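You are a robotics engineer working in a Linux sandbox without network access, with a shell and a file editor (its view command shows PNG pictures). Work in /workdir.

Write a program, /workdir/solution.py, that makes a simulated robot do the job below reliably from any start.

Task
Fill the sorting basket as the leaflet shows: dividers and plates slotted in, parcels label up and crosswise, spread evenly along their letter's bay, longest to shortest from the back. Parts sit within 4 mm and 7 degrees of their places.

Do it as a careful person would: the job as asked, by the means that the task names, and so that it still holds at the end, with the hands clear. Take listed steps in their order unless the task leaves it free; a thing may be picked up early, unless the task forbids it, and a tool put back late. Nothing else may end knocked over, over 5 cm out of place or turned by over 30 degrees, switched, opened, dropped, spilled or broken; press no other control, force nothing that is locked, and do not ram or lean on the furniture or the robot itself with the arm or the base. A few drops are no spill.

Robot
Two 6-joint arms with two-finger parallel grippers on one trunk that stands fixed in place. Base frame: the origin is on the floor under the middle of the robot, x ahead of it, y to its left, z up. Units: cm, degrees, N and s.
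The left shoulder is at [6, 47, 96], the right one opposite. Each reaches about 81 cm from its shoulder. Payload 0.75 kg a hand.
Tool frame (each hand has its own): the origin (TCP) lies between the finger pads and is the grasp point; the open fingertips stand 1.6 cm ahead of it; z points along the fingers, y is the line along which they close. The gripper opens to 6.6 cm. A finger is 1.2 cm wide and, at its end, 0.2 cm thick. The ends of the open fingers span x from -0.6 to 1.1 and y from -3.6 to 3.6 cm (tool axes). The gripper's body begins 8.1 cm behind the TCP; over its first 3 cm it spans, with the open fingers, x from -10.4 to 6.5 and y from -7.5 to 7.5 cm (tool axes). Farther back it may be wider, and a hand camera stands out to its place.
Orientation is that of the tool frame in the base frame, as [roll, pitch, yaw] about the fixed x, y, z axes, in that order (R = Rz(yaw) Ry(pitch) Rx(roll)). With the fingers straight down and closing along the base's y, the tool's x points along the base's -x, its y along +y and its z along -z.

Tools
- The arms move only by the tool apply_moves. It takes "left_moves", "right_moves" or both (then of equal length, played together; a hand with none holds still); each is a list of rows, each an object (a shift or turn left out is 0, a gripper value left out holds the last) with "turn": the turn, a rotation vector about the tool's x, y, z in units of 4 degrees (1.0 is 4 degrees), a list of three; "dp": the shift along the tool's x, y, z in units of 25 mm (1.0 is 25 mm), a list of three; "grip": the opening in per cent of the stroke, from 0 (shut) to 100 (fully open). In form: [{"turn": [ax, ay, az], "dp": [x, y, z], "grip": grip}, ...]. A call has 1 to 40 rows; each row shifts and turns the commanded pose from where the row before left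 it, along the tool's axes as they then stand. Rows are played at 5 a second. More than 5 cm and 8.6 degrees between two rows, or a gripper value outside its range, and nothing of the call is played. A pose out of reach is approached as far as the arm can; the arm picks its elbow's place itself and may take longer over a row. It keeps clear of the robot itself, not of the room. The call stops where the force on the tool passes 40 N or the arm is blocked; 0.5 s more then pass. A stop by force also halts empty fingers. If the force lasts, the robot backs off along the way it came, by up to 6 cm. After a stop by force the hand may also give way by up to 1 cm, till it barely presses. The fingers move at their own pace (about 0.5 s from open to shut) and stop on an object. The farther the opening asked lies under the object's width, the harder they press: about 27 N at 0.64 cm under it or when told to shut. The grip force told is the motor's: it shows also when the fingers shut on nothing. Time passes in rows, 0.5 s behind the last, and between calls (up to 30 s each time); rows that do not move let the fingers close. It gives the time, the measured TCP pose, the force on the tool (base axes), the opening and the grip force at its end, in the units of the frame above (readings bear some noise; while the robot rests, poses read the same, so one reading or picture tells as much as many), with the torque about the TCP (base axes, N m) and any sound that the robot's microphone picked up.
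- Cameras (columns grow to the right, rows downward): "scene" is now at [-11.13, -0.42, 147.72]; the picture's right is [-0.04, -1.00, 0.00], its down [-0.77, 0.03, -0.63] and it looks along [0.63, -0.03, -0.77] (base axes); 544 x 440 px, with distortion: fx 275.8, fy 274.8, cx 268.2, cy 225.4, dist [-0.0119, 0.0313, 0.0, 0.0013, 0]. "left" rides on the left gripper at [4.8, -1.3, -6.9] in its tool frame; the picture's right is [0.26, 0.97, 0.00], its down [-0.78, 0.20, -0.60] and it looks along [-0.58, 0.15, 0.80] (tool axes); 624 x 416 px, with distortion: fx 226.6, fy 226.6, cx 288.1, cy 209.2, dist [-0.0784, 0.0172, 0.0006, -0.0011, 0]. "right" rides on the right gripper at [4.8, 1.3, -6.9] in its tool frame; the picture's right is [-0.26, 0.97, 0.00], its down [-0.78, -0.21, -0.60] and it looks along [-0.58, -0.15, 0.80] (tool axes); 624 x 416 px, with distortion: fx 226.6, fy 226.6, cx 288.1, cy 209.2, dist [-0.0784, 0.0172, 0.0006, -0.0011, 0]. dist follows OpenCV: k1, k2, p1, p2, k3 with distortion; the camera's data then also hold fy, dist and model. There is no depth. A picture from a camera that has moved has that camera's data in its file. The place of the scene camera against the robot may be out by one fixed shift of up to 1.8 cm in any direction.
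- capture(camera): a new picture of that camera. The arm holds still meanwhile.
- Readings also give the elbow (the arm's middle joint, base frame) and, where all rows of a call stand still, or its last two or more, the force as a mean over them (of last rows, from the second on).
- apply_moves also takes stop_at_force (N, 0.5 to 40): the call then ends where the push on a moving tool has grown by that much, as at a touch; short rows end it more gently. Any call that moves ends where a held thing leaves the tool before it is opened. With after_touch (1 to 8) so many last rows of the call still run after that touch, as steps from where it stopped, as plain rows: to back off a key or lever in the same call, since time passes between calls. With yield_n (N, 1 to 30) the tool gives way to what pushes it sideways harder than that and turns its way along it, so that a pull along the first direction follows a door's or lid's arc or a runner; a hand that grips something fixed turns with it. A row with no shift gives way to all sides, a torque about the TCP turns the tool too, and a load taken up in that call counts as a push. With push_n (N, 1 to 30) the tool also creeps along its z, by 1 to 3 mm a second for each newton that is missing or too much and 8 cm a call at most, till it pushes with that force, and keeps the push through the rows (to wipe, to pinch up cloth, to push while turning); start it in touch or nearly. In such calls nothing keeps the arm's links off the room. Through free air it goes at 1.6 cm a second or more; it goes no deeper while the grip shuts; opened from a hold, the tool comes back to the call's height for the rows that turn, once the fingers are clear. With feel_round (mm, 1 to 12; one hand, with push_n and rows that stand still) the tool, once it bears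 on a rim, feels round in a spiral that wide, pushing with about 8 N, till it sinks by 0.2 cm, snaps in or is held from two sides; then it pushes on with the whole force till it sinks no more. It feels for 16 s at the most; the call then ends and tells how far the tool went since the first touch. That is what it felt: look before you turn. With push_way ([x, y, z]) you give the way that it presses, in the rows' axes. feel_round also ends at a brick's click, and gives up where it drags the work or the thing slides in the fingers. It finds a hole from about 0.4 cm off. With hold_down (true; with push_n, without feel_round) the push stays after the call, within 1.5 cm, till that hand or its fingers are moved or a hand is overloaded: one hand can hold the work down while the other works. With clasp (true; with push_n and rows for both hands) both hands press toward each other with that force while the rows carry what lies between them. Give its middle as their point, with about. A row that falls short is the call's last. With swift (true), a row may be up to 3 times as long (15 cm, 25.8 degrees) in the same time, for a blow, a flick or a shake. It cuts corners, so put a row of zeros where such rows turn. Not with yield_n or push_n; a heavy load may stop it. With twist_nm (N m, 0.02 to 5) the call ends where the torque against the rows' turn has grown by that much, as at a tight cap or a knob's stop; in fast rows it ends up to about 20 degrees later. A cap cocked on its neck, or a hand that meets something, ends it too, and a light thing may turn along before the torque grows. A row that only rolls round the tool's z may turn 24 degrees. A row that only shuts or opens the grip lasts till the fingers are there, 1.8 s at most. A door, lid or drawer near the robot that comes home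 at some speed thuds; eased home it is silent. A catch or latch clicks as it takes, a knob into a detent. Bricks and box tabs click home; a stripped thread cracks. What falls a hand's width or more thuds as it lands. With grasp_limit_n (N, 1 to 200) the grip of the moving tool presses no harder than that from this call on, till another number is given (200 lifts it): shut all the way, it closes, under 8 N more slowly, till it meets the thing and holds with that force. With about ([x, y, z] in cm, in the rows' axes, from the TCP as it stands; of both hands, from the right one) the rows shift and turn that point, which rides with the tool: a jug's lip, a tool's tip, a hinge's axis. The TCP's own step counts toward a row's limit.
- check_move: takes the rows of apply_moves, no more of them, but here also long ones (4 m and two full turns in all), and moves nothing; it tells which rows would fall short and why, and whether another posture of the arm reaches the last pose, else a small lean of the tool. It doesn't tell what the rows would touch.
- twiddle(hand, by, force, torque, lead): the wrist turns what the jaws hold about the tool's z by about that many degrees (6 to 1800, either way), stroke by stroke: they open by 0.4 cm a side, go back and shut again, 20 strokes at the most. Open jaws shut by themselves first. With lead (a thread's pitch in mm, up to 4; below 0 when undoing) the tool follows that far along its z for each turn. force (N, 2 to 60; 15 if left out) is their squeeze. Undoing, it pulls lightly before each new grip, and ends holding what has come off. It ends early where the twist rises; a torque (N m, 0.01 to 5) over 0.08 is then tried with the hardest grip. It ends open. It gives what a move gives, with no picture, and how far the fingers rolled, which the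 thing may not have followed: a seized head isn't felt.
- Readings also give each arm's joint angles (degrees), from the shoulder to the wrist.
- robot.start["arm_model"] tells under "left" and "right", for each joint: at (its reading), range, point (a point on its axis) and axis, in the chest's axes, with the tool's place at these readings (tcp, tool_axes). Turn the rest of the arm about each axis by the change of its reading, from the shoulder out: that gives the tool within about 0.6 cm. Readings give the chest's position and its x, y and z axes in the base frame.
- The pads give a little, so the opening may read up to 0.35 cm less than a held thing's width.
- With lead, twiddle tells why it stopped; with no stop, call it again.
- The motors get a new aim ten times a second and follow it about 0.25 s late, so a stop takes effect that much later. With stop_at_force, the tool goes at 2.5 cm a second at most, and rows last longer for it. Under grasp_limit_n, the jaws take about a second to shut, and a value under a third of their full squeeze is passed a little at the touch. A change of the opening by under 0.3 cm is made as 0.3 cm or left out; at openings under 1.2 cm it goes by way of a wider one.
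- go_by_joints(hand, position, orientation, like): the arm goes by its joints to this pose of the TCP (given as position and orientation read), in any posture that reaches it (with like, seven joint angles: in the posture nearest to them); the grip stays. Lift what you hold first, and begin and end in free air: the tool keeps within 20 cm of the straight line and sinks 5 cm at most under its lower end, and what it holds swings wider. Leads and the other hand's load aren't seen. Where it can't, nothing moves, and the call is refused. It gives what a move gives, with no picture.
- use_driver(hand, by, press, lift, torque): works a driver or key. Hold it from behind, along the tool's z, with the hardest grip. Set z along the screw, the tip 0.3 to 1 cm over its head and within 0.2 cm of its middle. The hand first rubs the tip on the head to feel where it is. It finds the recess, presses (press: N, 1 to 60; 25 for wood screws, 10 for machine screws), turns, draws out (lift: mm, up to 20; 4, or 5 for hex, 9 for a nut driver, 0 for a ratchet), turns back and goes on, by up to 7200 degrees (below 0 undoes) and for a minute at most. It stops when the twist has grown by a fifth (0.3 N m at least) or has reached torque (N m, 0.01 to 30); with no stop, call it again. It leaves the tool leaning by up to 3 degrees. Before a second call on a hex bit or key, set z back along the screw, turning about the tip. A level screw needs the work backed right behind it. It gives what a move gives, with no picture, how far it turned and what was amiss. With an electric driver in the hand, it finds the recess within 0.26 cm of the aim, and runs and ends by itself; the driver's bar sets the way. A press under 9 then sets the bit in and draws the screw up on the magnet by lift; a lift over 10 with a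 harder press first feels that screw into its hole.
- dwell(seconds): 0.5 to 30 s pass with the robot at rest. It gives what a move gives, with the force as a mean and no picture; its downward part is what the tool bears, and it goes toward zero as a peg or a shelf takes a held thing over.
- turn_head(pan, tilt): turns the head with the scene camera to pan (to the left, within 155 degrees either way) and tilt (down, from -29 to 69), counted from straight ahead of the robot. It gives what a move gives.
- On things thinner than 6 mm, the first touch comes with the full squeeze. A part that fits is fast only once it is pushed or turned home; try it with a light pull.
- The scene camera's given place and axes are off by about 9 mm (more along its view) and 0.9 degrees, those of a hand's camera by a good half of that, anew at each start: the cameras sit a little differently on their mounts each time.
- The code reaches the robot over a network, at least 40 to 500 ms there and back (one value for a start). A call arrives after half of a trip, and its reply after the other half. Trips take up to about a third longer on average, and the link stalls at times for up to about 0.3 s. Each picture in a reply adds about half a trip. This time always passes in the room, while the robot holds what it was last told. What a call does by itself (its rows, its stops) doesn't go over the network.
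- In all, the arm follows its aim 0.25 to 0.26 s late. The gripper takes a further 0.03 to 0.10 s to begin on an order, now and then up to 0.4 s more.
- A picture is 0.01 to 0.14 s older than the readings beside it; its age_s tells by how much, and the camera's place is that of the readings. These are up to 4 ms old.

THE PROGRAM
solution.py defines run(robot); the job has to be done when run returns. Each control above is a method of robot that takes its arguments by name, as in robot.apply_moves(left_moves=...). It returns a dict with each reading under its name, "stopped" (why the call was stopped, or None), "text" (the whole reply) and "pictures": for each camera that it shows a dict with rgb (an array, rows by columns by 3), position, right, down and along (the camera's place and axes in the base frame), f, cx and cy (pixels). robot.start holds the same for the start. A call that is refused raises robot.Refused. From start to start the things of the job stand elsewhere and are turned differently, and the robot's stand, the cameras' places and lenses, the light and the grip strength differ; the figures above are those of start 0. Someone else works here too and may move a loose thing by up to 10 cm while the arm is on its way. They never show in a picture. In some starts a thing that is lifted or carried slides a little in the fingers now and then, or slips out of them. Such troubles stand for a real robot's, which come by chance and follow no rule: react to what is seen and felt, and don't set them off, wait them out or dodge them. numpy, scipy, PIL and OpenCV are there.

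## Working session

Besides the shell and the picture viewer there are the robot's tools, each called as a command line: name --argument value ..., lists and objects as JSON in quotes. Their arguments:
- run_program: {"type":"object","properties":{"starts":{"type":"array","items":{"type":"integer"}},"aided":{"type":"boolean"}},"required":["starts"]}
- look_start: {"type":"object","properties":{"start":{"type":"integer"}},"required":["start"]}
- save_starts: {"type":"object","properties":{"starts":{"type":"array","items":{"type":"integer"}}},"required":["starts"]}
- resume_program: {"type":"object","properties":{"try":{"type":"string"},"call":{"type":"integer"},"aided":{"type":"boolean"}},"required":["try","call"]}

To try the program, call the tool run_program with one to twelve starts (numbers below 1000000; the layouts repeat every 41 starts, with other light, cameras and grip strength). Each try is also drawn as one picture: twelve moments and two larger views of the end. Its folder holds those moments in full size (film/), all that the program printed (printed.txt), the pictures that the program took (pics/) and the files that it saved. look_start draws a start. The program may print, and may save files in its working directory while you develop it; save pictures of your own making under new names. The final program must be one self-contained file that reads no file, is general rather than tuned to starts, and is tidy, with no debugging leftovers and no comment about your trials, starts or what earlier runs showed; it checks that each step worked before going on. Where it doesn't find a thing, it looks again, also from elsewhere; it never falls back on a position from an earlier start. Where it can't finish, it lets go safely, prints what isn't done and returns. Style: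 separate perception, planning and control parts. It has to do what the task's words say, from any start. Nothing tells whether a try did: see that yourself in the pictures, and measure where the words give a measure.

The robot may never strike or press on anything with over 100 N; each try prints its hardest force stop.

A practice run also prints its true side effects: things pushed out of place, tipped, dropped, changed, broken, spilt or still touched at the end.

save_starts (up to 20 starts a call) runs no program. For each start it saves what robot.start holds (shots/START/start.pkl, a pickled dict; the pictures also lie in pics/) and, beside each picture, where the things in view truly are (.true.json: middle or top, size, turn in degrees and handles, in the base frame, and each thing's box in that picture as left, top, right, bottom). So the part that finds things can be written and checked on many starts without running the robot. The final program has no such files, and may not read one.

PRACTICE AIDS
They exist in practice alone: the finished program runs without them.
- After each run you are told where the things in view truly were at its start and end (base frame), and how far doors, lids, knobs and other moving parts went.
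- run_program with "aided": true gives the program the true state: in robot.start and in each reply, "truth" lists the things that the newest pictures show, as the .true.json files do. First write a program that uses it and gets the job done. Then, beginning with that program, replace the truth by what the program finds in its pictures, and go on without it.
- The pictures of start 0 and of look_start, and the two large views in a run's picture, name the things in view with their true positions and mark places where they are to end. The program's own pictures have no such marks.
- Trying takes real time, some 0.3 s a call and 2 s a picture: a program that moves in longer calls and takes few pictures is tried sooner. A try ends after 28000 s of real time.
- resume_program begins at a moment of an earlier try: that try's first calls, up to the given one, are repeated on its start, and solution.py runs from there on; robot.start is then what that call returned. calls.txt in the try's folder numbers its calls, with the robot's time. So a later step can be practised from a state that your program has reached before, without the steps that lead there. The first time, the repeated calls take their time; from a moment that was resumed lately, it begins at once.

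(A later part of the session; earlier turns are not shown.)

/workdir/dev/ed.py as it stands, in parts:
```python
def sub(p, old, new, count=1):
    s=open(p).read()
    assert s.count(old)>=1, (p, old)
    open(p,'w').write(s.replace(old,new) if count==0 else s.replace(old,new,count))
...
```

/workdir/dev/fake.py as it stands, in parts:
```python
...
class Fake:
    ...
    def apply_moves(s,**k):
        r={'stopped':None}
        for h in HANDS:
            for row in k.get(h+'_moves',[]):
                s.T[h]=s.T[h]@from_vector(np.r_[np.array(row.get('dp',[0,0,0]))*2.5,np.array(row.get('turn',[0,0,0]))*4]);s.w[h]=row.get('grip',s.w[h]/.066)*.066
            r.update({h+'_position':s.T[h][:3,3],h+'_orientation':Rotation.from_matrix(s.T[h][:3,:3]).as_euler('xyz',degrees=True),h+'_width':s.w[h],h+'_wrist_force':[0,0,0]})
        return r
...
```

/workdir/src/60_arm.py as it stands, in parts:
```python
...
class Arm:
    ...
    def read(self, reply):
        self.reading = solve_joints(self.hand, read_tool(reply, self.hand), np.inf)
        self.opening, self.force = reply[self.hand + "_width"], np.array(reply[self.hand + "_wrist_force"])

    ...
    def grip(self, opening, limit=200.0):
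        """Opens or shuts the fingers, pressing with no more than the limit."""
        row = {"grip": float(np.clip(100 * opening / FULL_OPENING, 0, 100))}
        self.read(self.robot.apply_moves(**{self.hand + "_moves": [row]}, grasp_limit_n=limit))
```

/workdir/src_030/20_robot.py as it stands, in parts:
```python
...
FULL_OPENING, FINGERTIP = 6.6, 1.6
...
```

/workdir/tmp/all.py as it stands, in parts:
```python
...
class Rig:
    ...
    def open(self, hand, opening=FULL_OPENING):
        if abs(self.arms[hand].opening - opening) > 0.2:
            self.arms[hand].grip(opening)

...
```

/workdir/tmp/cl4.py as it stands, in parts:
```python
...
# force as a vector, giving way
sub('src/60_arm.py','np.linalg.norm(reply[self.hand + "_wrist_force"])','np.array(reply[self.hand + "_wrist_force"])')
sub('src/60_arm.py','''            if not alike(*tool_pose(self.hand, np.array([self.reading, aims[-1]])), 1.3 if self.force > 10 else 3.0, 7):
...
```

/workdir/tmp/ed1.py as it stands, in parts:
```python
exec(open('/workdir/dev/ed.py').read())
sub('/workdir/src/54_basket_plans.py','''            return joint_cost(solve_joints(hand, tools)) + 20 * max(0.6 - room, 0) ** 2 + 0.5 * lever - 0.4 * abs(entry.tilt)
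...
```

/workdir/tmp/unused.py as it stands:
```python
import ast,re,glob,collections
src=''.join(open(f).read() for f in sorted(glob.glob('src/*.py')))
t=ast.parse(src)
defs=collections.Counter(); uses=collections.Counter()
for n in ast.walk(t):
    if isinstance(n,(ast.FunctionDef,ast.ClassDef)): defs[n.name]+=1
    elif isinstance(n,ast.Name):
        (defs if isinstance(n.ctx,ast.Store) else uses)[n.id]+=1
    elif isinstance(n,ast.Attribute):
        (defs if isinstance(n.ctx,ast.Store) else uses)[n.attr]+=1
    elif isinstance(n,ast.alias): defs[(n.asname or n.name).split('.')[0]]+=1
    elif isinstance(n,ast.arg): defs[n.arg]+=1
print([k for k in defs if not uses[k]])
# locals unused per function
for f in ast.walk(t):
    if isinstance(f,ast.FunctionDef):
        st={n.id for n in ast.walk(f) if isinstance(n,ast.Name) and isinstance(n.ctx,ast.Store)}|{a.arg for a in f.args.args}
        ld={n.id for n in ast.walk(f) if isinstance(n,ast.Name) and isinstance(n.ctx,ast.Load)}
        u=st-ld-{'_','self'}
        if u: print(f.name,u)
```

View /workdir/tmp/m.png

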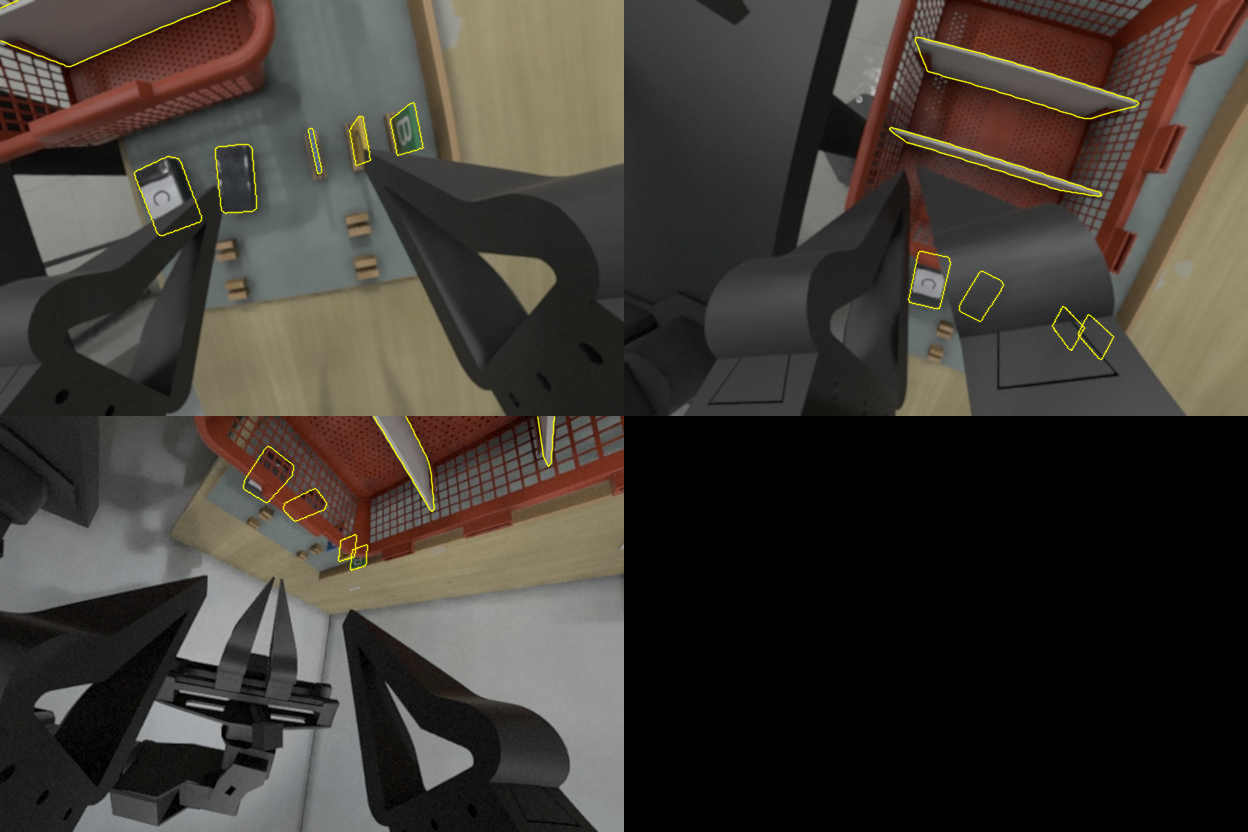

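```bash
cd /workdir && python3 - <<'EOF'
exec(open('dev/ed.py').read())
sub('src/60_arm.py','''        """Opens or shuts the fingers, pressing with no more than the limit."""
        row = {"grip": float(np.clip(100 * opening / FULL_OPENING, 0, 100))}
        self.read(self.robot.apply_moves(**{self.hand + "_moves": [row]}, grasp_limit_n=limit))
''','''        """Opens or shuts the fingers, pressing with no more than the limit. If a stop halts them, they start again."""
        row = {"grip": float(np.clip(100 * opening / FULL_OPENING, 0, 100))}
        for _ in range(3):
            reply = self.robot.apply_moves(**{self.hand + "_moves": [row]}, grasp_limit_n=limit)
            self.read(reply)
            if not reply["stopped"]:
                return
            self.command = self.at_ease
''')
EOF
cat src/10_geometry.py src/20_robot.py src/30_kit.py
```

```text
"""Fill the sorting basket as its leaflet shows.

Lengths are in cm and angles in degrees. A pose is a 4 x 4 matrix, and most helpers also take stacks of poses.
The file has five parts: geometry and models, perception, planning, control, and the job itself.
"""
import collections
import contextlib
import copy
import functools
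import itertools
from dataclasses import dataclass, field

import cv2
import numpy as np
from scipy import ndimage
from scipy.optimize import least_squares
from scipy.spatial import cKDTree
from scipy.spatial.transform import Rotation


class Trouble(Exception):
    """A step could not be done as planned."""


# ======================================================================================================================
# Geometry
# ======================================================================================================================

def shift(x=0.0, y=0.0, z=0.0):
    """The pose that only shifts."""
    x, y, z = np.broadcast_arrays(x, y, z)
    out = np.tile(np.eye(4), x.shape + (1, 1))
    out[..., :3, 3] = np.stack([x, y, z], axis=-1)
    return out


def turn(axis, angle):
    """The pose that only turns, about the axis 'x', 'y' or 'z'."""
    angle = np.radians(angle)
    i, j = {"x": (1, 2), "y": (2, 0), "z": (0, 1)}[axis]
    out = np.tile(np.eye(4), np.shape(angle) + (1, 1))
    out[..., i, i] = out[..., j, j] = np.cos(angle)
    out[..., j, i] = np.sin(angle)
    out[..., i, j] = -np.sin(angle)
    return out


def make_pose(rotation, position):
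    out = np.eye(4)
    out[:3, :3], out[:3, 3] = rotation, position
    return out


def flat_pose(x, y, z, yaw):
    return shift(x, y, z) @ turn("z", yaw)


def from_vector(vector):
    """The pose of a shift and a rotation vector."""
    return make_pose(Rotation.from_rotvec(vector[3:], degrees=True).as_matrix(), vector[:3])


def to_vector(pose):
    return np.r_[pose[:3, 3], Rotation.from_matrix(pose[:3, :3]).as_rotvec(degrees=True)]


def inverse(pose):
    out = np.zeros_like(pose)
    out[..., :3, :3] = np.swapaxes(pose[..., :3, :3], -1, -2)
    out[..., :3, 3:] = -out[..., :3, :3] @ pose[..., :3, 3:]
    out[..., 3, 3] = 1
    return out


def apply(pose, points):
    return np.asarray(points) @ np.swapaxes(pose[..., :3, :3], -1, -2) + pose[..., None, :3, 3]


def yaw_of(pose):
    return np.degrees(np.arctan2(pose[..., 1, 0], pose[..., 0, 0]))


def levelled(pose, z):
    """The level pose at a height that has the place and the heading of a pose."""
    return flat_pose(*pose[:2, 3], z, yaw_of(pose))


def wrap(angle, period=360.0):
    return (angle + period / 2) % period - period / 2


def unit(vector):
    return vector / np.linalg.norm(vector, axis=-1, keepdims=True)


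def difference(a, b):
    """How far two poses lie apart, as a length and an angle."""
    vector = to_vector(inverse(a) @ b)
    return np.linalg.norm(vector[:3]), np.linalg.norm(vector[3:])


def alike(a, b, length, angle):
    return all(np.less_equal(difference(a, b), (length, angle)))


def blend(a, b, step=0.5, angle=3.0):
    """Poses along the straight way from a to b, without a."""
    length, swing = difference(a, b)
    count = int(max(length / step, swing / angle)) + 1
    vector = to_vector(inverse(a) @ b)
    return np.array([a @ from_vector(vector * k / count) for k in range(1, count + 1)])


def grid(*axes):
    """All combinations of the values on the axes, as one array for each axis."""
    return [values.ravel() for values in np.meshgrid(*axes, indexing="ij")]


def box_edges(low, high, spacing):
    """Points on the edges of a box."""
    points = np.column_stack(grid(*[np.linspace(a, b, int(np.ceil((b - a) / spacing)) + 1) for a, b in zip(low, high)]))
    return points[(np.isclose(points, low) | np.isclose(points, high)).sum(axis=1) >= 2]


def box_corners(half):
    return np.column_stack(grid((-1, 1), (-1, 1), (-1, 1))) * half


def box_distance(points, low, high):
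    """The distance of points from a box, below zero inside it."""
    beyond = np.maximum(low - points, points - high)
    return np.linalg.norm(np.maximum(beyond, 0), axis=-1) + np.minimum(beyond.max(axis=-1), 0)


# ======================================================================================================================
# Model of the robot
# ======================================================================================================================

HANDS = ("left", "right")
SIDE = {"left": 1, "right": -1}
SHOULDER = {hand: np.array([6.0, 47.0 * SIDE[hand], 96.0]) for hand in HANDS}
ELBOW_OFFSET, UPPER_ARM, FOREARM, WRIST_TO_TCP = 5.96, 30.0, 30.0, 19.98
JOINT_LOW = np.array([-100.0, -95.0, 27.0, -130.0, 12.0, -170.0])
JOINT_HIGH = np.array([100.0, 66.0, 160.0, 130.0, 120.0, 170.0])
JOINT_LEVER = np.array([1.0, 1.0, 0.6, 0.35, 0.35, 0.15])  # cm that the hand moves for one degree, roughly
LINK_MASSES = ((0.8, 1.6, 21.0), (0.79, 0.0, 10.6), (0.32, 0.0, 25.2), (0.41, 0.0, 4.6), (0.7, -2.0, 9.5))  # kg, x, z
PLATFORM_FRONT, PLATFORM_TOP = 20.0, 84.0

FULL_OPENING, FINGERTIP = 6.6, 1.6
PAD = np.array([0.15, 0.0, 0.9])  # where the fingers press, in the tool frame
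# Cross-sections of a finger: z, least x, greatest x, and how far its outside lies beyond half the opening.
FINGER = np.array([(-7.4, -2.6, 2.6, 3.1), (-5.0, -2.6, 2.6, 2.7), (-4.0, -2.3, 2.3, 2.55), (-3.0, -2.1, 2.0, 2.15),
                   (-2.0, -1.8, 1.9, 1.75), (-1.0, -1.3, 1.6, 1.35), (0.0, -0.75, 1.25, 0.85), (1.0, -0.5, 0.85, 0.4),
                   (1.6, -0.35, 0.7, 0.15)])
# The corners of a finger's front end as its camera sees them: x, how far beyond half the opening, z.
FINGER_END = np.array([(0.8, 0.03, 1.6), (0.8, 0.18, 1.6), (-0.23, 0.03, 1.6),
                       (1.48, 0.45, -2.0), (1.48, 2.0, -2.0), (-1.58, 0.45, -2.0)])


def other(hand):
    return HANDS[1 - HANDS.index(hand)]


def read_tool(reply, hand):
    """The tool pose as the robot reads it."""
    rotation = Rotation.from_euler("xyz", reply[hand + "_orientation"], degrees=True)
    return make_pose(rotation.as_matrix(), reply[hand + "_position"])


def link_frames(hand, joints):
    """The frames of the six links, each with its origin on its joint."""
    q, sign = np.moveaxis(np.asarray(joints, float), -1, 0), -SIDE[hand]
    steps = (shift(*SHOULDER[hand]) @ turn("z", sign * q[0]), turn("y", q[1]),
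             shift(ELBOW_OFFSET, 0, UPPER_ARM) @ turn("y", q[2]), shift(z=FOREARM) @ turn("z", sign * q[3]),
             turn("y", q[4]), turn("z", sign * q[5]))
    return list(itertools.accumulate(steps, np.matmul))


def tool_pose(hand, joints):
    return link_frames(hand, joints)[-1] @ shift(z=WRIST_TO_TCP)


def solve_joints(hand, tool, excess=0.001):
    """The joint angles for a tool pose, with the elbow up; not a number where it is out of reach by the excess."""
    wrist = tool[..., :3, 3] - WRIST_TO_TCP * tool[..., :3, 2] - SHOULDER[hand]
    upper, bend = np.hypot(ELBOW_OFFSET, UPPER_ARM), np.arctan2(ELBOW_OFFSET, UPPER_ARM)
    cosine = ((wrist ** 2).sum(axis=-1) - upper ** 2 - FOREARM ** 2) / (2 * upper * FOREARM)
    elbow = np.arccos(np.where(abs(cosine) < 1 + excess, np.clip(cosine, -1, 1), np.nan))
    waist = np.arctan2(wrist[..., 1], wrist[..., 0])
    shoulder = (np.arctan2(np.hypot(wrist[..., 0], wrist[..., 1]), wrist[..., 2]) - bend
                - np.arctan2(FOREARM * np.sin(elbow), upper + FOREARM * np.cos(elbow)))
    rest = inverse(turn("z", np.degrees(waist)) @ turn("y", np.degrees(shoulder + elbow + bend))) @ tool
    sign = -SIDE[hand]
    return np.degrees(np.stack([sign * waist, shoulder, elbow + bend,
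                                sign * np.arctan2(rest[..., 1, 2], rest[..., 0, 2]),
                                np.arccos(np.clip(rest[..., 2, 2], -1, 1)),
                                sign * np.arctan2(rest[..., 2, 1], -rest[..., 2, 0])], axis=-1))


class ArmModel:
    """How an arm truly stands for what it reads, given the errors of its joints, base, gripper and camera mount."""

    DOUBT = np.array([[2.0] * 6, [0.3] * 5 + [0.01], [0.15] * 3 + [0.5] * 3, [0.5, 0.5, 1.0] + [0.5] * 3])

    def __init__(self, hand, told_mount, errors=np.zeros((4, 6))):
        self.hand, self.told_mount, self.errors = hand, told_mount, errors
        self.base = shift(*SHOULDER[hand]) @ from_vector(errors[1]) @ shift(*-SHOULDER[hand])
        self.gripper, self.mount = from_vector(errors[2]), told_mount @ from_vector(errors[3])

    def tool(self, reading):
        return self.base @ tool_pose(self.hand, reading + self.errors[0]) @ self.gripper

    def joints(self, reading):
        """The joint angles at which a faultless arm has its tool where this one has."""
        return reading + wrap(solve_joints(self.hand, self.tool(reading), np.inf) - reading)

    def reading(self, joints):
        tool = inverse(self.base) @ tool_pose(self.hand, joints) @ inverse(self.gripper)
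        return joints + wrap(solve_joints(self.hand, tool, np.inf) - self.errors[0] - joints)


def joint_room(joints):
    """The degrees left to the nearest end of a joint's working range, far below zero for a pose out of reach."""
    return np.nan_to_num(np.minimum(joints - JOINT_LOW, JOINT_HIGH - joints).min(axis=-1), nan=-99.0)


def gravity_moments(hand, joints):
    """The moment of the arm's weight about each joint, in kg cm."""
    frames, sign = link_frames(hand, joints), -SIDE[hand]
    moments = np.zeros(np.shape(joints))
    for link, (mass, x, z) in enumerate(LINK_MASSES, start=1):
        centre = (frames[link] @ [x, 0, z, 1])[..., :3]
        for joint in range(link + 1):
            axis = frames[joint][..., :3, 1] if joint in (1, 2, 4) else sign * frames[joint][..., :3, 2]
            moments[..., joint] += mass * (np.cross(centre - frames[joint][..., :3, 3], [0, 0, -1]) * axis).sum(-1)
    return moments


def body_boxes(hand):
    """Boxes round the gripper's rail, camera, camera stalk, motor, rear housing and wrist, in the tool frame."""
    near, far = sorted((-0.3 * SIDE[hand], -2.7 * SIDE[hand]))
    return np.array([[(-2.1, -7.7, -9.8), (2.1, 7.7, -7.4)], [(4.2, near, -9.3), (6.4, far, -7.2)],
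                     [(1.0, near, -11.0), (5.5, far, -8.6)], [(-6.0, -2.3, -13.7), (1.5, 2.3, -9.0)],
                     [(-11.5, -2.3, -13.7), (-6.0, 2.3, -9.7)], [(-2.8, -2.8, -23.0), (2.8, 2.8, -13.7)]])


def finger_section(z):
    return [np.interp(z, FINGER[:, 0], FINGER[:, k]) for k in (1, 2, 3)]


def finger_points(opening):
    """Points on the edges of both fingers, for one opening or for many."""
    z = np.r_[np.arange(-7.4, 0, 0.8), np.arange(0, FINGERTIP + 0.1, 0.4)]
    low, high, outside = finger_section(z)
    edges = ((low, 0 * z), (high, 0 * z), (low, outside), (high, outside), ((low + high) / 2, outside))
    points = np.vstack([np.column_stack([x, y, z]) for x, y in edges])
    points = points + np.multiply.outer(opening, [[0, 0.5, 0]])
    return np.concatenate([points, points * [1, -1, 1]], axis=-2)


BODY_POINTS = {hand: np.vstack([box_edges(low, high, 0.8 if high[2] > -13 else 2.0) for low, high in body_boxes(hand)])
               for hand in HANDS}


def gripper_points(hand, opening):
    fingers = finger_points(opening)
    body = np.broadcast_to(BODY_POINTS[hand], fingers.shape[:-2] + BODY_POINTS[hand].shape)
    return np.concatenate([fingers, body], axis=-2)


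def gripper_distance(hand, points, narrowest, widest):
    """The distance of points in the tool frame from a gripper whose fingers move between two openings."""
    x, y, z = np.moveaxis(points, -1, 0)
    low, high, outside = finger_section(z)
    beyond = np.stack([np.maximum(low - x, x - high), np.maximum(narrowest / 2 - abs(y), abs(y) - widest / 2 - outside),
                       np.maximum(FINGER[0, 0] - z, z - FINGERTIP)])
    distance = 0.93 * np.linalg.norm(np.maximum(beyond, 0), axis=0)
    for box in body_boxes(hand):
        distance = np.minimum(distance, box_distance(points, *box))
    return distance


# ======================================================================================================================
# Model of the kit
#
# The basket frame lies on the middle of the basket's floor, with x to its back and y to its left. The frame of a part
# lies in its middle: x along its length, y across it, z up, so that a parcel's letter stands upright toward +y.
# ======================================================================================================================

TABLE_TOP, BOARD_TOP, BASKET_FLOOR = 75.0, 75.8, 76.2
BOARD_HALF, LIP_HALF, BASKET_ON_BOARD = np.array([19.0, 44.0]), np.array([0.4, 44.0, 1.5]), 1.2
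LEAFLET_FOOT, LEAFLET_SIDE, LEAFLET_SLOPE, LEAFLET_TOP = 23.0, 8.0, 1.8, 103.0  # from the middle of the board
TABLE_FRONT, TABLE_SIDE, RIGHT_WALL = -20.5, 58.0, -68.5  # from the middle of the board
FLOOR_HALF, RIM_HALF, RIM_TOP = np.array([12.3, 16.3]), np.array([15.7, 19.6]), 10.7
RIM_PINCH, RIM_WIDTH = (-14.9, 9.7), 1.4  # x and z at which the front rim is held, and its width
SLOT_Y, RIB_TOP = 5.57, 5.75
POCKET_X, POCKET_TOP, POCKET_FLOOR = 15.1, 12.4, 10.85
SLOT_DEPTH = {"parcel": 0.0, "plate": POCKET_TOP - POCKET_FLOOR, "divider": RIB_TOP}
BAY_Y = {"A": 11.17, "B": 0.0, "C": -11.17}
HOLE_STEP = np.array([0.78, 0.39])
# The strokes of the letters, for a height of 1.
LETTERS = {"A": [[(-0.38, -0.48), (0, 0.5), (0.4, -0.5)], [(-0.25, -0.18), (0.28, -0.2)]],
           "B": [[(0.13, 0.03), (0.26, 0.21), (0.18, 0.44), (-0.37, 0.48), (-0.37, -0.47), (0.06, -0.51), (0.3, -0.33),
                  (0.32, -0.15), (0.13, 0.03), (-0.37, 0.04)]],
           "C": [[(0.3, 0.38), (0.07, 0.5), (-0.21, 0.4), (-0.38, 0.1), (-0.28, -0.32), (-0.06, -0.5), (0.17, -0.49),
                  (0.3, -0.39)]]}


@dataclass(eq=False)
class Part:
    name: str
    kind: str
    size: np.ndarray
    place: np.ndarray  # in the basket frame
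    letter: str = ""
    letter_height: float = 0.0
    label_skew: float = 0.0


def divider(name, y):
    return Part(name, "divider", np.array([27.2, 0.4, 7.8]), flat_pose(0, y, 3.9, 0))


def plate(letter):
    place = flat_pose(POCKET_X, BAY_Y[letter], POCKET_FLOOR + 2.75, -90)
    return Part(f"plate {letter}", "plate", np.array([4.0, 0.4, 5.5]), place, letter)


def parcel(name, letter, x, size, *label):
    place = flat_pose(x, BAY_Y[letter], size[2] / 2, -90)
    return Part(f"{name} parcel", "parcel", np.array(size), place, letter, *label)


# What the leaflet shows, in the order of its steps.
DIVIDERS = [divider("left divider", SLOT_Y), divider("right divider", -SLOT_Y)]
PLATES = [plate("A"), plate("C"), plate("B")]
PARCELS = [parcel("thick", "A", 8.68, (8.9, 4.9, 4.0), 2.01, -2.0),
           parcel("flat", "A", 1.68, (7.7, 4.1, 1.9), 1.97, 0.0),
           parcel("tiny", "A", -9.48, (4.7, 2.9, 1.8), 1.52, 1.7),
           parcel("roll", "A", -4.3, (6.5, 3.0, 2.4), 1.57, 0.0),
           parcel("long", "B", 7.9, (9.1, 4.5, 3.0), 2.2, 0.0),
           parcel("short", "B", -0.03, (6.9, 3.9, 2.6), 2.2, 1.0),
           parcel("slim", "B", -7.9, (5.5, 2.9, 2.0), 1.66, 0.0),
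           parcel("wide", "C", 7.98, (8.5, 5.3, 2.6), 2.07, -1.1),
           parcel("square", "C", -0.12, (6.1, 4.9, 3.2), 2.11, 0.0),
           parcel("stubby", "C", -8.03, (4.9, 3.3, 2.8), 1.84, 1.1)]
PARTS = DIVIDERS + PLATES + PARCELS


FLIPS = np.array([np.eye(4), turn("z", 180), turn("x", 180), turn("y", 180)])  # a box looks the same after these


def turned_like(pose, model):
    """Of the two ways round in which a divider or a plate looks the same, the one that is nearer to a model."""
    return pose if pose[:3, 0] @ model[:3, 0] > 0 else pose @ FLIPS[1]


def is_upright(part, pose):
    """Whether this is a divider or a plate that stands on its edge."""
    return part.kind != "parcel" and abs(pose[2, 2]) > 0.7


def is_hole(index):
    """Whether the basket's floor has a hole at these (row, half column) numbers; its middle has a blank patch."""
    row, column = np.moveaxis(index, -1, 0)
    blank = (row >= -2) & (row <= 3) & (column >= -12) & (column <= 14)
    return (abs(row) <= 14) & (abs(column) <= 38) & ((row + column) % 2 == 0) & ~blank


def basket_height(x, y):
    """The height of the basket over its floor at places in its frame, and not a number beside it."""
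    corner = 1.5
    beyond = np.hypot(np.maximum(abs(x) - FLOOR_HALF[0] + corner, 0), np.maximum(abs(y) - FLOOR_HALF[1] + corner, 0))
    height = np.interp(beyond - corner, [0, 1.7, 2.0, 3.45], [0, 8.9, RIM_TOP, RIM_TOP], right=np.nan)
    height = np.where((abs(x) < 5.4) & (height > 10), 11.3, height)
    height = np.where((abs(x) > 11.6) & (abs(abs(y) - SLOT_Y) < 0.5), np.maximum(height, RIB_TOP), height)
    pocket = (abs(x - POCKET_X) < 0.6) & (abs(wrap(y, BAY_Y["A"])) < 2.35) & (abs(y) < 15)
    return np.where(pocket, POCKET_TOP, height)


def rounded_outline(half, radius, z):
    """Points round a level rectangle with round corners."""
    angle = np.radians(np.linspace(0, 90, 4))
    quarter = np.column_stack([half[0] - radius + radius * np.cos(angle), half[1] - radius + radius * np.sin(angle)])
    flat = np.vstack([quarter * signs for signs in ((1, 1), (-1, 1), (-1, -1), (1, -1))])
    return np.column_stack([flat, np.full(len(flat), z)])


BASKET_SHAPE = np.vstack([rounded_outline(RIM_HALF, 4.0, RIM_TOP - 0.2), rounded_outline(FLOOR_HALF + 0.2, 1.5, -0.4)])
# Points on the outer edge of the rim, beside the corners, handles and pockets, each with its outward direction.
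RIM_EDGE = np.array([(-15.55, y, 10.45, -1, 0, 0) for y in np.arange(-15, 15.1, 1.25)]
                    + [(15.55, side * y, 10.45, 1, 0, 0) for side in (1, -1) for y in (3.5, 4.5, 5.5, 6.5, 7.5, 15)]
                    + [(end * x, side * 19.33, 10.45, 0, side, 0) for side in (1, -1) for end in (1, -1)
                       for x in (6.5, 7.5, 8.5, 9.5, 10.5, 11.5)])


def shape_of(part):
    """Points whose hull is the part."""
    half = part.size / 2
    if part.kind == "parcel":
        return np.vstack([rounded_outline(half - inset, 0.45 - inset, sign * (half[2] - drop))
                          for inset, drop in ((0.0, 0.45), (0.13, 0.13), (0.4, 0.0)) for sign in (-1, 1)])
    corners = box_corners(half)
    if part.kind == "divider":
        corners[corners[:, 2] < 0, 0] *= 0.915
    return corners


def label_half(parcel):
    return np.array([min(4.1, parcel.size[0] - 1.85), parcel.size[1] - 0.65]) / 2


def stands_of(part, pose):
    """The wooden blocks that hold a divider or a plate at first, each as a pose and half its size."""
    places, half = ((-8.0, 8.0), (1.5, 1.2, 0.85)) if part.kind == "divider" else ((0.0,), (2.6, 0.8, 0.6))
    return [(levelled(pose, BOARD_TOP + half[2]) @ shift(x), np.array(half)) for x in places]
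```

```bash
cd /workdir && cat src/42_basket.py src/50_routes.py; sed -n '/^class Relief/,$p' src/35_world.py | tail -5; grep -n "class Obstacles" -A42 src/*.py | head -5
```

```text
# ======================================================================================================================
# Perception: the basket, and the calibration that its floor of holes gives
# ======================================================================================================================

def spot_basket(view):
    """The rough pose of the basket in a picture of the whole table, or None."""
    mask = cv2.morphologyEx((redness(view) > 0.5).astype(np.uint8), cv2.MORPH_CLOSE, np.ones((3, 3), np.uint8))
    labels, count = ndimage.label(cv2.morphologyEx(mask, cv2.MORPH_OPEN, np.ones((5, 5), np.uint8)))
    if not count:
        return None
    pixels = np.argwhere(labels == 1 + np.argmax(np.bincount(labels.ravel())[1:]))[:, ::-1]
    x, y, _ = view.on_level(pixels, BASKET_FLOOR + 5).mean(axis=0)
    evidence = cv2.GaussianBlur(cv2.morphologyEx(mask, cv2.MORPH_CLOSE, np.ones((7, 7))).astype(np.float32), (0, 0), 1)
    fits = [fit_outline([view], [evidence], BASKET_SHAPE, flat_pose(x, y, BASKET_FLOOR, yaw), (5, 5, 1, 1, 1, 20),
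                        reaches=(6, 5, 4, 3, 2, 2)) for yaw in (0, -25, 25)]
    best = max(fits, key=lambda fit: fit.score)
    return levelled(best.pose, BASKET_FLOOR) if best.score > 0.12 else None


def find_holes(view):
    """The pixels of small dark spots on red, and how spot-like each pixel is."""
    red = view.rgb[..., 0].astype(np.float32)
    wide = cv2.GaussianBlur(red, (0, 0), 2.5)
    spot = (wide - cv2.GaussianBlur(red, (0, 0), 0.9)) / (wide + 5)
    peaks = (spot == ndimage.maximum_filter(spot, 3)) & (spot > 0.025) & (redness(view, 3.0) > 0.4)
    y, x = np.array(np.nonzero(peaks[2:-2, 2:-2])) + 2
    dx, dy = (spot[y, x + 1] - spot[y, x - 1]) / 2, (spot[y + 1, x] - spot[y - 1, x]) / 2
    xx, yy = spot[y, x + 1] + spot[y, x - 1] - 2 * spot[y, x], spot[y + 1, x] + spot[y - 1, x] - 2 * spot[y, x]
    xy = (spot[y + 1, x + 1] + spot[y - 1, x - 1] - spot[y + 1, x - 1] - spot[y - 1, x + 1]) / 4
    det = np.maximum(xx * yy - xy ** 2, 1e-12)
    is_round = det > 0.12 * (xx + yy) ** 2
    return np.column_stack([x - (yy * dx - xy * dy) / det, y - (xx * dy - xy * dx) / det])[is_round], spot


def grow_lattice(places):
    """Numbers the points that form the floor's lattice, from its densest spot outward. Gives numbers and points."""
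    tree = cKDTree(places)
    spacing, neighbours = tree.query(places, 7)
    regular = np.nonzero((spacing[:, 1] > 0.62) & (spacing[:, 6] < 1.15))[0]
    if len(regular) < 8:
        return None
    seed = regular[np.argmax(cKDTree(places[regular]).query_ball_point(places[regular], 2.5, return_length=True))]
    near = regular[np.linalg.norm(places[regular] - places[seed], axis=1) < 2.5]
    links = (places[neighbours[near, 1:]] - places[near, None]) @ [1, 1j]
    yaw = np.degrees(np.angle(-np.exp(6j * np.angle(links)).sum())) / 6
    numbers = np.column_stack(grid(np.arange(-29, 30), np.arange(-77, 78)))
    numbers = numbers[numbers.sum(axis=1) % 2 == 0]
    ideal = numbers * HOLE_STEP
    expected = places[seed] + ideal @ turn("z", yaw)[:2, :2].T
    for radius, slack in ((1.7, 0.3), (3, 0.2), (4.5, 0.12), (7, 0.12), (10, 0.12), (14, 0.12), (20, 0.12), (40, 0.12),
                          (40, 0.1)):
        gap, nearest = tree.query(expected)
        matched = (gap < slack) & (np.linalg.norm(ideal, axis=1) < radius)
        if matched.sum() < 8:
            return None
        if radius < 4:
            rows = np.column_stack([ideal, np.ones(len(ideal))])
            expected = rows @ np.linalg.lstsq(rows[matched], places[nearest[matched]], rcond=None)[0]
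        else:
            warp = cv2.findHomography(ideal[matched], places[nearest[matched]], 0)[0]
            if warp is None:
                return None
            expected = cv2.perspectiveTransform(ideal[None], warp)[0]
    return numbers, expected, matched, nearest, places[seed]


@dataclass
class FloorSighting:
    view: View
    camera: np.ndarray  # the camera's pose in the basket frame
    middle: np.ndarray  # of the holes that were seen
    holes: int
    certain: bool  # whether the numbering of the holes is beyond doubt

    @property
    def patch(self):
        """The pose of the floor at the middle of the holes."""
        return self.view.pose @ inverse(self.camera) @ shift(*self.middle)

    @property
    def basket(self):
        return levelled(self.patch, BASKET_FLOOR) @ shift(*-self.middle)

    @property
    def level(self):
        """Whether the floor seems to lie flat on the board, as it does unless other holes were taken for its own."""
        return (abs(to_vector(inverse(levelled(self.patch, BASKET_FLOOR)) @ self.patch)[2:5]) < (0.6, 4.0, 4.0)).all()


def rim_votes(view, camera, offsets):
    """How many points on the edge of the rim show where they should, for each offset of a camera over the basket."""
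    here = copy.copy(view)
    here.pose, edge = camera, RIM_EDGE[:, :3] - offsets[:, None]
    across = unit(np.cross(edge - camera[:3, 3], np.cross(RIM_EDGE[:, 3:], [0, 0, -1])))
    inside, outside = here.project(edge - 0.28 * across), here.project(edge + 0.28 * across)
    in_sight = (across[..., 2] > -0.2) & (sample(view.free, inside) * sample(view.free, outside) > 0.99)
    red = redness(view)
    return (in_sight * (sample(red, inside) - sample(red, outside))).sum(axis=1)


def sight_floor(view, basket, doubt, trust=0.0):
    """Finds the camera's pose over the basket from the holes in its floor, or None.

    The holes are numbered by the floor's blank patch, its borders and the rim, within the doubt about the basket's
    pose. The numbering that agrees with this pose gets the trust as a lead.
    """
    pixels, spot = find_holes(view)
    if len(pixels) < 40:
        return None
    places = apply(inverse(basket), view.on_level(pixels, BASKET_FLOOR))[:, :2]
    near = (abs(places) < FLOOR_HALF + doubt).all(axis=1)
    pixels, places = pixels[near], places[near]
    lattice = grow_lattice(places) if len(places) > 40 else None
    if lattice is None:
        return None
    numbers, expected, matched, nearest, seed = lattice
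    # A lattice place beside a hole that shows plain red lies in the blank patch or beyond the last row.
    beside = ~matched & (cKDTree(expected[matched]).query(expected)[0] < 1.0)
    at = view.project(apply(basket, np.column_stack([expected, np.zeros(len(expected))])))
    plain = beside & (sample(redness(view, 2.0), at) > 0.9) & (abs(sample(spot, at)) < 0.012)
    steps = np.ceil(doubt / HOLE_STEP).astype(int) + 2
    shifts = np.column_stack(grid(*[np.arange(-n, n + 1) for n in steps])) + np.round(seed / HOLE_STEP).astype(int)
    shifts = shifts[shifts.sum(axis=1) % 2 == 0]
    scores = is_hole(numbers[matched] + shifts[:, None]).sum(axis=1) - is_hole(numbers[plain] + shifts[:, None]).sum(1)
    first = shifts[np.argmax(scores)]
    used = matched & is_hole(numbers + first)
    holes = np.column_stack([(numbers[used] + first) * HOLE_STEP, np.zeros(used.sum())])
    if len(holes) < 40:
        return None
    guess = inverse(view.pose) @ basket
    _, spin, place = cv2.solvePnP(holes, pixels[nearest[used]], view.matrix, view.lens,
                                  cv2.Rodrigues(guess[:3, :3])[0], guess[:3, 3:].copy(), useExtrinsicGuess=True)
    camera, middle = inverse(make_pose(cv2.Rodrigues(spin)[0], place[:, 0])), holes.mean(axis=0)
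    offsets = np.column_stack([(shifts - first) * HOLE_STEP, np.zeros(len(shifts))])
    seen = guess[:3, :3].T @ (apply(inverse(camera), [middle])[0] - guess[:3, 3])
    moved = np.hypot(*(seen - middle - offsets)[:, :2].T)
    agrees = (moved < 0.39) & (abs(yaw_of(camera @ guess)) < 1.5)
    scores = scores + rim_votes(view, camera, offsets) + trust * agrees - 2 * moved / doubt
    second, best = np.argsort(scores)[-2:]
    certain = scores[best] > scores[second] + 7 or trust * agrees[best] > 0
    return FloorSighting(view, shift(*offsets[best]) @ camera, middle + offsets[best], len(holes), certain)


def sight_basket(view, basket, doubt=11.0, trust=10.0):
    """The basket's pose as a view shows it, or None."""
    sighting = sight_floor(view, basket, doubt, trust)
    return sighting.basket if sighting and sighting.certain and sighting.level else None


def sight_fingers(views):
    """Points on the ends of the fingers in the tool frame, with normals and pixels of the edges that are seen there."""
    view, found = views[-1].unmasked(), []
    reddest = np.max([smoothed(each, 0.6) @ [1, -1, 0] for each in views], axis=0).astype(np.float32)
    finger, floor = np.percentile(reddest[views[-1].free == 0], 40), np.median(reddest[views[-1].free > 0])
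    never_red = np.clip((floor - reddest) / (floor - finger), 0, 1)
    for side in (1, -1):
        corners = apply(view.tool, (FINGER_END + [0, view.opening / 2, 0]) * [1, side, 1])
        here, normals, edges, contrast = find_edges(view, never_red, corners, 0.5, 60)
        here = apply(inverse(view.tool), here)
        found.append(np.hstack([here, normals, edges])[(contrast > 0.4) & (here[:, 2] > -1.0)])
    return view, *np.split(np.vstack(found), [3, 5], axis=1)


class Calibration:
    """The models of both arms, fitted to sightings of the basket's floor and of their own fingers."""

    def __init__(self, start):
        self.models = {hand: ArmModel(hand, inverse(read_tool(start, hand)) @ View(start["pictures"][hand]).pose)
                       for hand in HANDS}
        self.sightings, self.baskets, self.fingers = [], [], {}

    def _reading(self, view):
        return solve_joints(view.hand, view.told_pose @ inverse(self.models[view.hand].told_mount), np.inf)

    def correct(self, view):
        """Gives a hand camera's view its true pose."""
        model, reading = self.models[view.hand], self._reading(view)
        view.joints, view.tool = model.joints(reading), model.tool(reading)
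        view.pose = view.tool @ model.mount
        view.mask_fingers()
        return view

    def new_basket_place(self, guess):
        """The sightings that follow show the basket at another place."""
        self.baskets.append(np.r_[guess[:2, 3], yaw_of(guess)])

    def add(self, sighting):
        """Refits with one more sighting. Gives the basket's pose, or None if the sighting does not fit the rest."""
        self.sightings.append((sighting, len(self.baskets) - 1))
        basket = self._fit()
        if basket is None:
            self.sightings.pop()
        return basket

    def add_fingers(self, hand):
        """Refits with the fingers as the pictures of the floor show them. Gives the basket's pose, or None."""
        self.fingers[hand] = sight_fingers([self.correct(s.view) for s, _ in self.sightings if s.view.hand == hand])
        basket = self._fit()
        if basket is None:
            del self.fingers[hand]
        return basket

    def _finger_misfit(self, model):
        view, points, normals, edges = self.fingers[model.hand]
        gaps = ((edges - view.project(apply(view.pose @ inverse(model.mount), points))) * normals).sum(axis=1) / 1.5
        return gaps / np.sqrt(1 + abs(gaps))

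    def _floor_misfit(self, hand):
        """A function that tells how badly a model of this arm and the basket's poses explain its sightings."""
        mine = [(s, place) for s, place in self.sightings if s.view.hand == hand]
        if not mine:
            return lambda model, baskets: []
        sightings, places = zip(*mine)
        readings = np.array([self._reading(s.view) for s in sightings])
        middles = shift(*np.array([s.middle for s in sightings]).T)
        seen = inverse(np.array([s.camera for s in sightings])) @ middles
        tilt_doubt = np.array([[0.1 + 30 / s.holes] for s in sightings])

        def misfit(model, baskets):
            off = inverse(baskets[list(places)] @ middles) @ model.tool(readings) @ model.mount @ seen
            return np.hstack([off[:, :3, 3] / 0.06, np.degrees(off[:, [2, 0, 1], [1, 2, 0]]) / tilt_doubt]).ravel()

        return misfit

    def _fit(self):
        start = np.concatenate([(self.models[hand].errors / ArmModel.DOUBT).ravel() for hand in HANDS] + self.baskets)
        floor_misfit = {hand: self._floor_misfit(hand) for hand in HANDS}

        def unpack(values):
            errors, places = values[:48].reshape(2, 4, 6) * ArmModel.DOUBT, values[48:].reshape(-1, 3)
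            return ({hand: ArmModel(hand, self.models[hand].told_mount, mine) for hand, mine in zip(HANDS, errors)},
                    flat_pose(places[:, 0], places[:, 1], BASKET_FLOOR, places[:, 2]))

        def misfit(values):
            models, baskets = unpack(values)
            return np.concatenate([values[:48], (values[48:] - start[48:]) / 20]
                                  + [floor_misfit[hand](models[hand], baskets) for hand in HANDS]
                                  + [self._finger_misfit(models[hand]) for hand in self.fingers])

        result = least_squares(misfit, start, method="lm", ftol=1e-4)
        if abs(result.fun).max() > 5:
            return None
        self.models, baskets = unpack(result.x)
        self.baskets = list(result.x[48:].reshape(-1, 3))
        return baskets[-1]


# ======================================================================================================================
# Planning: obstacles, routes and viewpoints
# ======================================================================================================================

class Obstacles(Relief):
    """Tells how far points are from touching anything. It knows the greatest height within each of its margins."""

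    MARGINS = np.array([0.0, 0.25, 0.5, 0.75, 1.0, 1.5, 2.25, 3.0], np.float32)
    GROUND_GRACE = 0.4  # the hand may come this much nearer to the ground than to other things

    def __init__(self, world, without=None):
        super().__init__(world, without, world.stands, self.GROUND_GRACE)
        self.heights = np.stack([self._widened(margin) for margin in self.MARGINS], axis=-1)
        self.airborne = []  # functions that give the distance of points from something in the air

    def _widened(self, margin):
        steps = np.arange(-margin, margin + 0.01, self.CELL)
        return cv2.dilate(self.heights, (np.hypot(*np.meshgrid(steps, steps)) < margin + 0.05).astype(np.uint8))

    def clearance(self, points):
        """The least clearance of each set of points."""
        gaps = points[..., 2:].astype(np.float32) - self.at(points)
        least = np.minimum(gaps.min(axis=-2), self.MARGINS).max(axis=-1)
        return np.min([least] + [distance(points).min(axis=-1) for distance in self.airborne], axis=0)


def plan_route(obstacles, hand, start, goal, points, margin=2.9):
    """Joint angles that take these points of the tool frame from the start to the goal, over all obstacles."""
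    ends = obstacles.clearance(apply(tool_pose(hand, np.array([start, goal])), points))
    best, best_lack = None, np.inf
    raisings = [np.array([0, -by, bend * by, 0, -(bend - 1) * by, 0]) for by in (5, 10, 17, 26) for bend in (0, 0.6)]
    choices = itertools.product([np.zeros(6)] + raisings, repeat=2)
    for first, last in sorted(choices, key=lambda pair: -pair[0][1] - pair[1][1]):
        corners = np.array([start, *np.clip([start + first, goal + last], JOINT_LOW - 4, JOINT_HIGH + 4), goal])
        along = np.r_[0, np.cumsum(np.linalg.norm(np.diff(corners, axis=0) * JOINT_LEVER, axis=1) + 1e-6)]
        stations = np.linspace(0, along[-1], int(along[-1] / 1.2) + 2)
        path = np.column_stack([np.interp(stations, along, column) for column in corners.T])
        wanted = np.minimum(ends[0] + 0.25 * (stations - 2).clip(0), ends[1] + 0.25 * (stations[::-1] - 2).clip(0))
        clearance = obstacles.clearance(apply(tool_pose(hand, path), points))
        lack = (np.minimum(wanted, margin) - clearance).max() + 10 * (clearance.min() < min(0.2, *ends))
        if lack < best_lack:
            best, best_lack = corners[1:], lack
        if lack < 0.3:
            break
    if best_lack > 2.0:
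        raise Trouble(f"no free route for the {hand} arm")
    return best


@dataclass
class Viewpoints:
    joints: np.ndarray
    tilt: np.ndarray
    distance: np.ndarray
    sight: np.ndarray  # the direction from the camera to what it looks at


def find_viewpoints(obstacles, hand, mount, target, distances, points, lowest=0.0):
    """Postures from which the hand's camera has a free look at a target, past its own fingers."""
    tilt, azimuth, roll, distance = grid((0, 13, 26, 39, 52), range(0, 360, 30), range(0, 360, 30), distances)
    sights = shift(*target) @ turn("z", azimuth) @ turn("y", 180 - tilt) @ turn("z", roll) @ shift(z=-distance)
    tools = sights @ inverse(shift(*mount[:3, 3]) @ turn("y", -14) @ turn("x", -5 * SIDE[hand]))
    joints = solve_joints(hand, tools)
    usable = np.nonzero((joint_room(joints) > 4) & ((tilt > 0) | (azimuth == 0)))[0]
    room = apply(tools[usable], points)
    rays = target - np.linspace(2.5, 20, 24)[:, None] * sights[usable, None, :3, 2]
    usable = usable[(obstacles.clearance(room) > 2.2) & (room[..., 2].min(axis=1, initial=np.inf) > lowest)
                    & (obstacles.clearance(rays) > 0.2)]
    return Viewpoints(joints[usable], tilt[usable], distance[usable], sights[usable, :3, 2])


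def travel(joints, start):
    return np.linalg.norm((joints - start) * JOINT_LEVER, axis=-1)


    def at(self, points):
        cells = np.clip(((points[..., :2] - self.CORNER) / self.CELL).astype(int), 0, self.CELLS - 1)
        return self.heights[cells[..., 0], cells[..., 1]]


src/50_routes.py:5:class Obstacles(Relief):
src/50_routes.py-6-    """Tells how far points are from touching anything. It knows the greatest height within each of its margins."""
src/50_routes.py-7-
src/50_routes.py-8-    MARGINS = np.array([0.0, 0.25, 0.5, 0.75, 1.0, 1.5, 2.25, 3.0], np.float32)
src/50_routes.py-9-    GROUND_GRACE = 0.4  # the hand may come this much nearer to the ground than to other things
```

```bash
cd /workdir && for d in runs/01[6-9]_* runs/02[0-5]_* runs/02[89]_* runs/030_*; do awk -v d=$(basename $d) '/^(left|right) divider t|^plate . t|parcel t=/{p=$1" "$2} /^ pick/{n++} /^ pass/{n++} /EXC.*(left the tool|slipped out)/{s=s" ["p" #"n"]"} END{ printf "%s n=%d%s; ", d, n, s}' $d/log.txt 2>/dev/null; done | fold -w 220
```

```text
016_start0 n=51; 016_start12 n=36; 016_start20 n=44; 016_start7 n=32; 017_start0 n=24 [stubby parcel #23]; 017_start12 n=23; 017_start15 n=0; 017_start4 n=39 [wide parcel #31] [wide parcel #32]; 018_start10 n=27; 018_sta
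rt15 n=48; 018_start2 n=27; 018_start26 n=32; 019_start0 n=6; 019_start10 n=7; 019_start15 n=5; 019_start22 n=7; 019_start26 n=6; 019_start4 n=0; 020_start4 n=0; 021_start15 n=0; 021_start4 n=0; 022_start15 n=0; 022_star
t4 n=0; 023_start10 n=7; 023_start12 n=5; 023_start26 n=6; 023_start4 n=7; 024_start1 n=16; 024_start13 n=27 [long parcel #15]; 024_start16 n=24; 024_start21 n=6; 024_start3 n=26 [right divider #2]; 024_start5 n=0; 024_s
tart8 n=0; 024_start9 n=28; 025_start1 n=24; 025_start11 n=25; 025_start14 n=28; 025_start21 n=26 [wide parcel #19]; 025_start5 n=27 [tiny parcel #12]; 025_start8 n=26; 028_start41 n=19; 028_start45 n=24; 028_start48 n=3
0; 028_start51 n=33; 028_start63 n=28; 028_start70 n=29; 029_start113 n=22; 029_start72 n=22; 029_start79 n=29; 029_start82 n=27 [square parcel #20]; 029_start86 n=33; 029_start92 n=33; 030_start113 n=30; 030_start120 n=
31; 030_start127 n=28; 030_start133 n=28; 030_start57 n=31 [long parcel #17]; 030_start72 n=32; 
```

```bash
cd /workdir && cat src/*.py > solution.py && python3 -m py_compile solution.py && grep -n -E '.{121,}' solution.py; python3 tmp/unused.py; rm -rf src_031; cp -r src src_031
```

```text
['__hash__', '__eq__', '__getitem__', '__post_init__', '_']
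_other_ways {'openings'}
```

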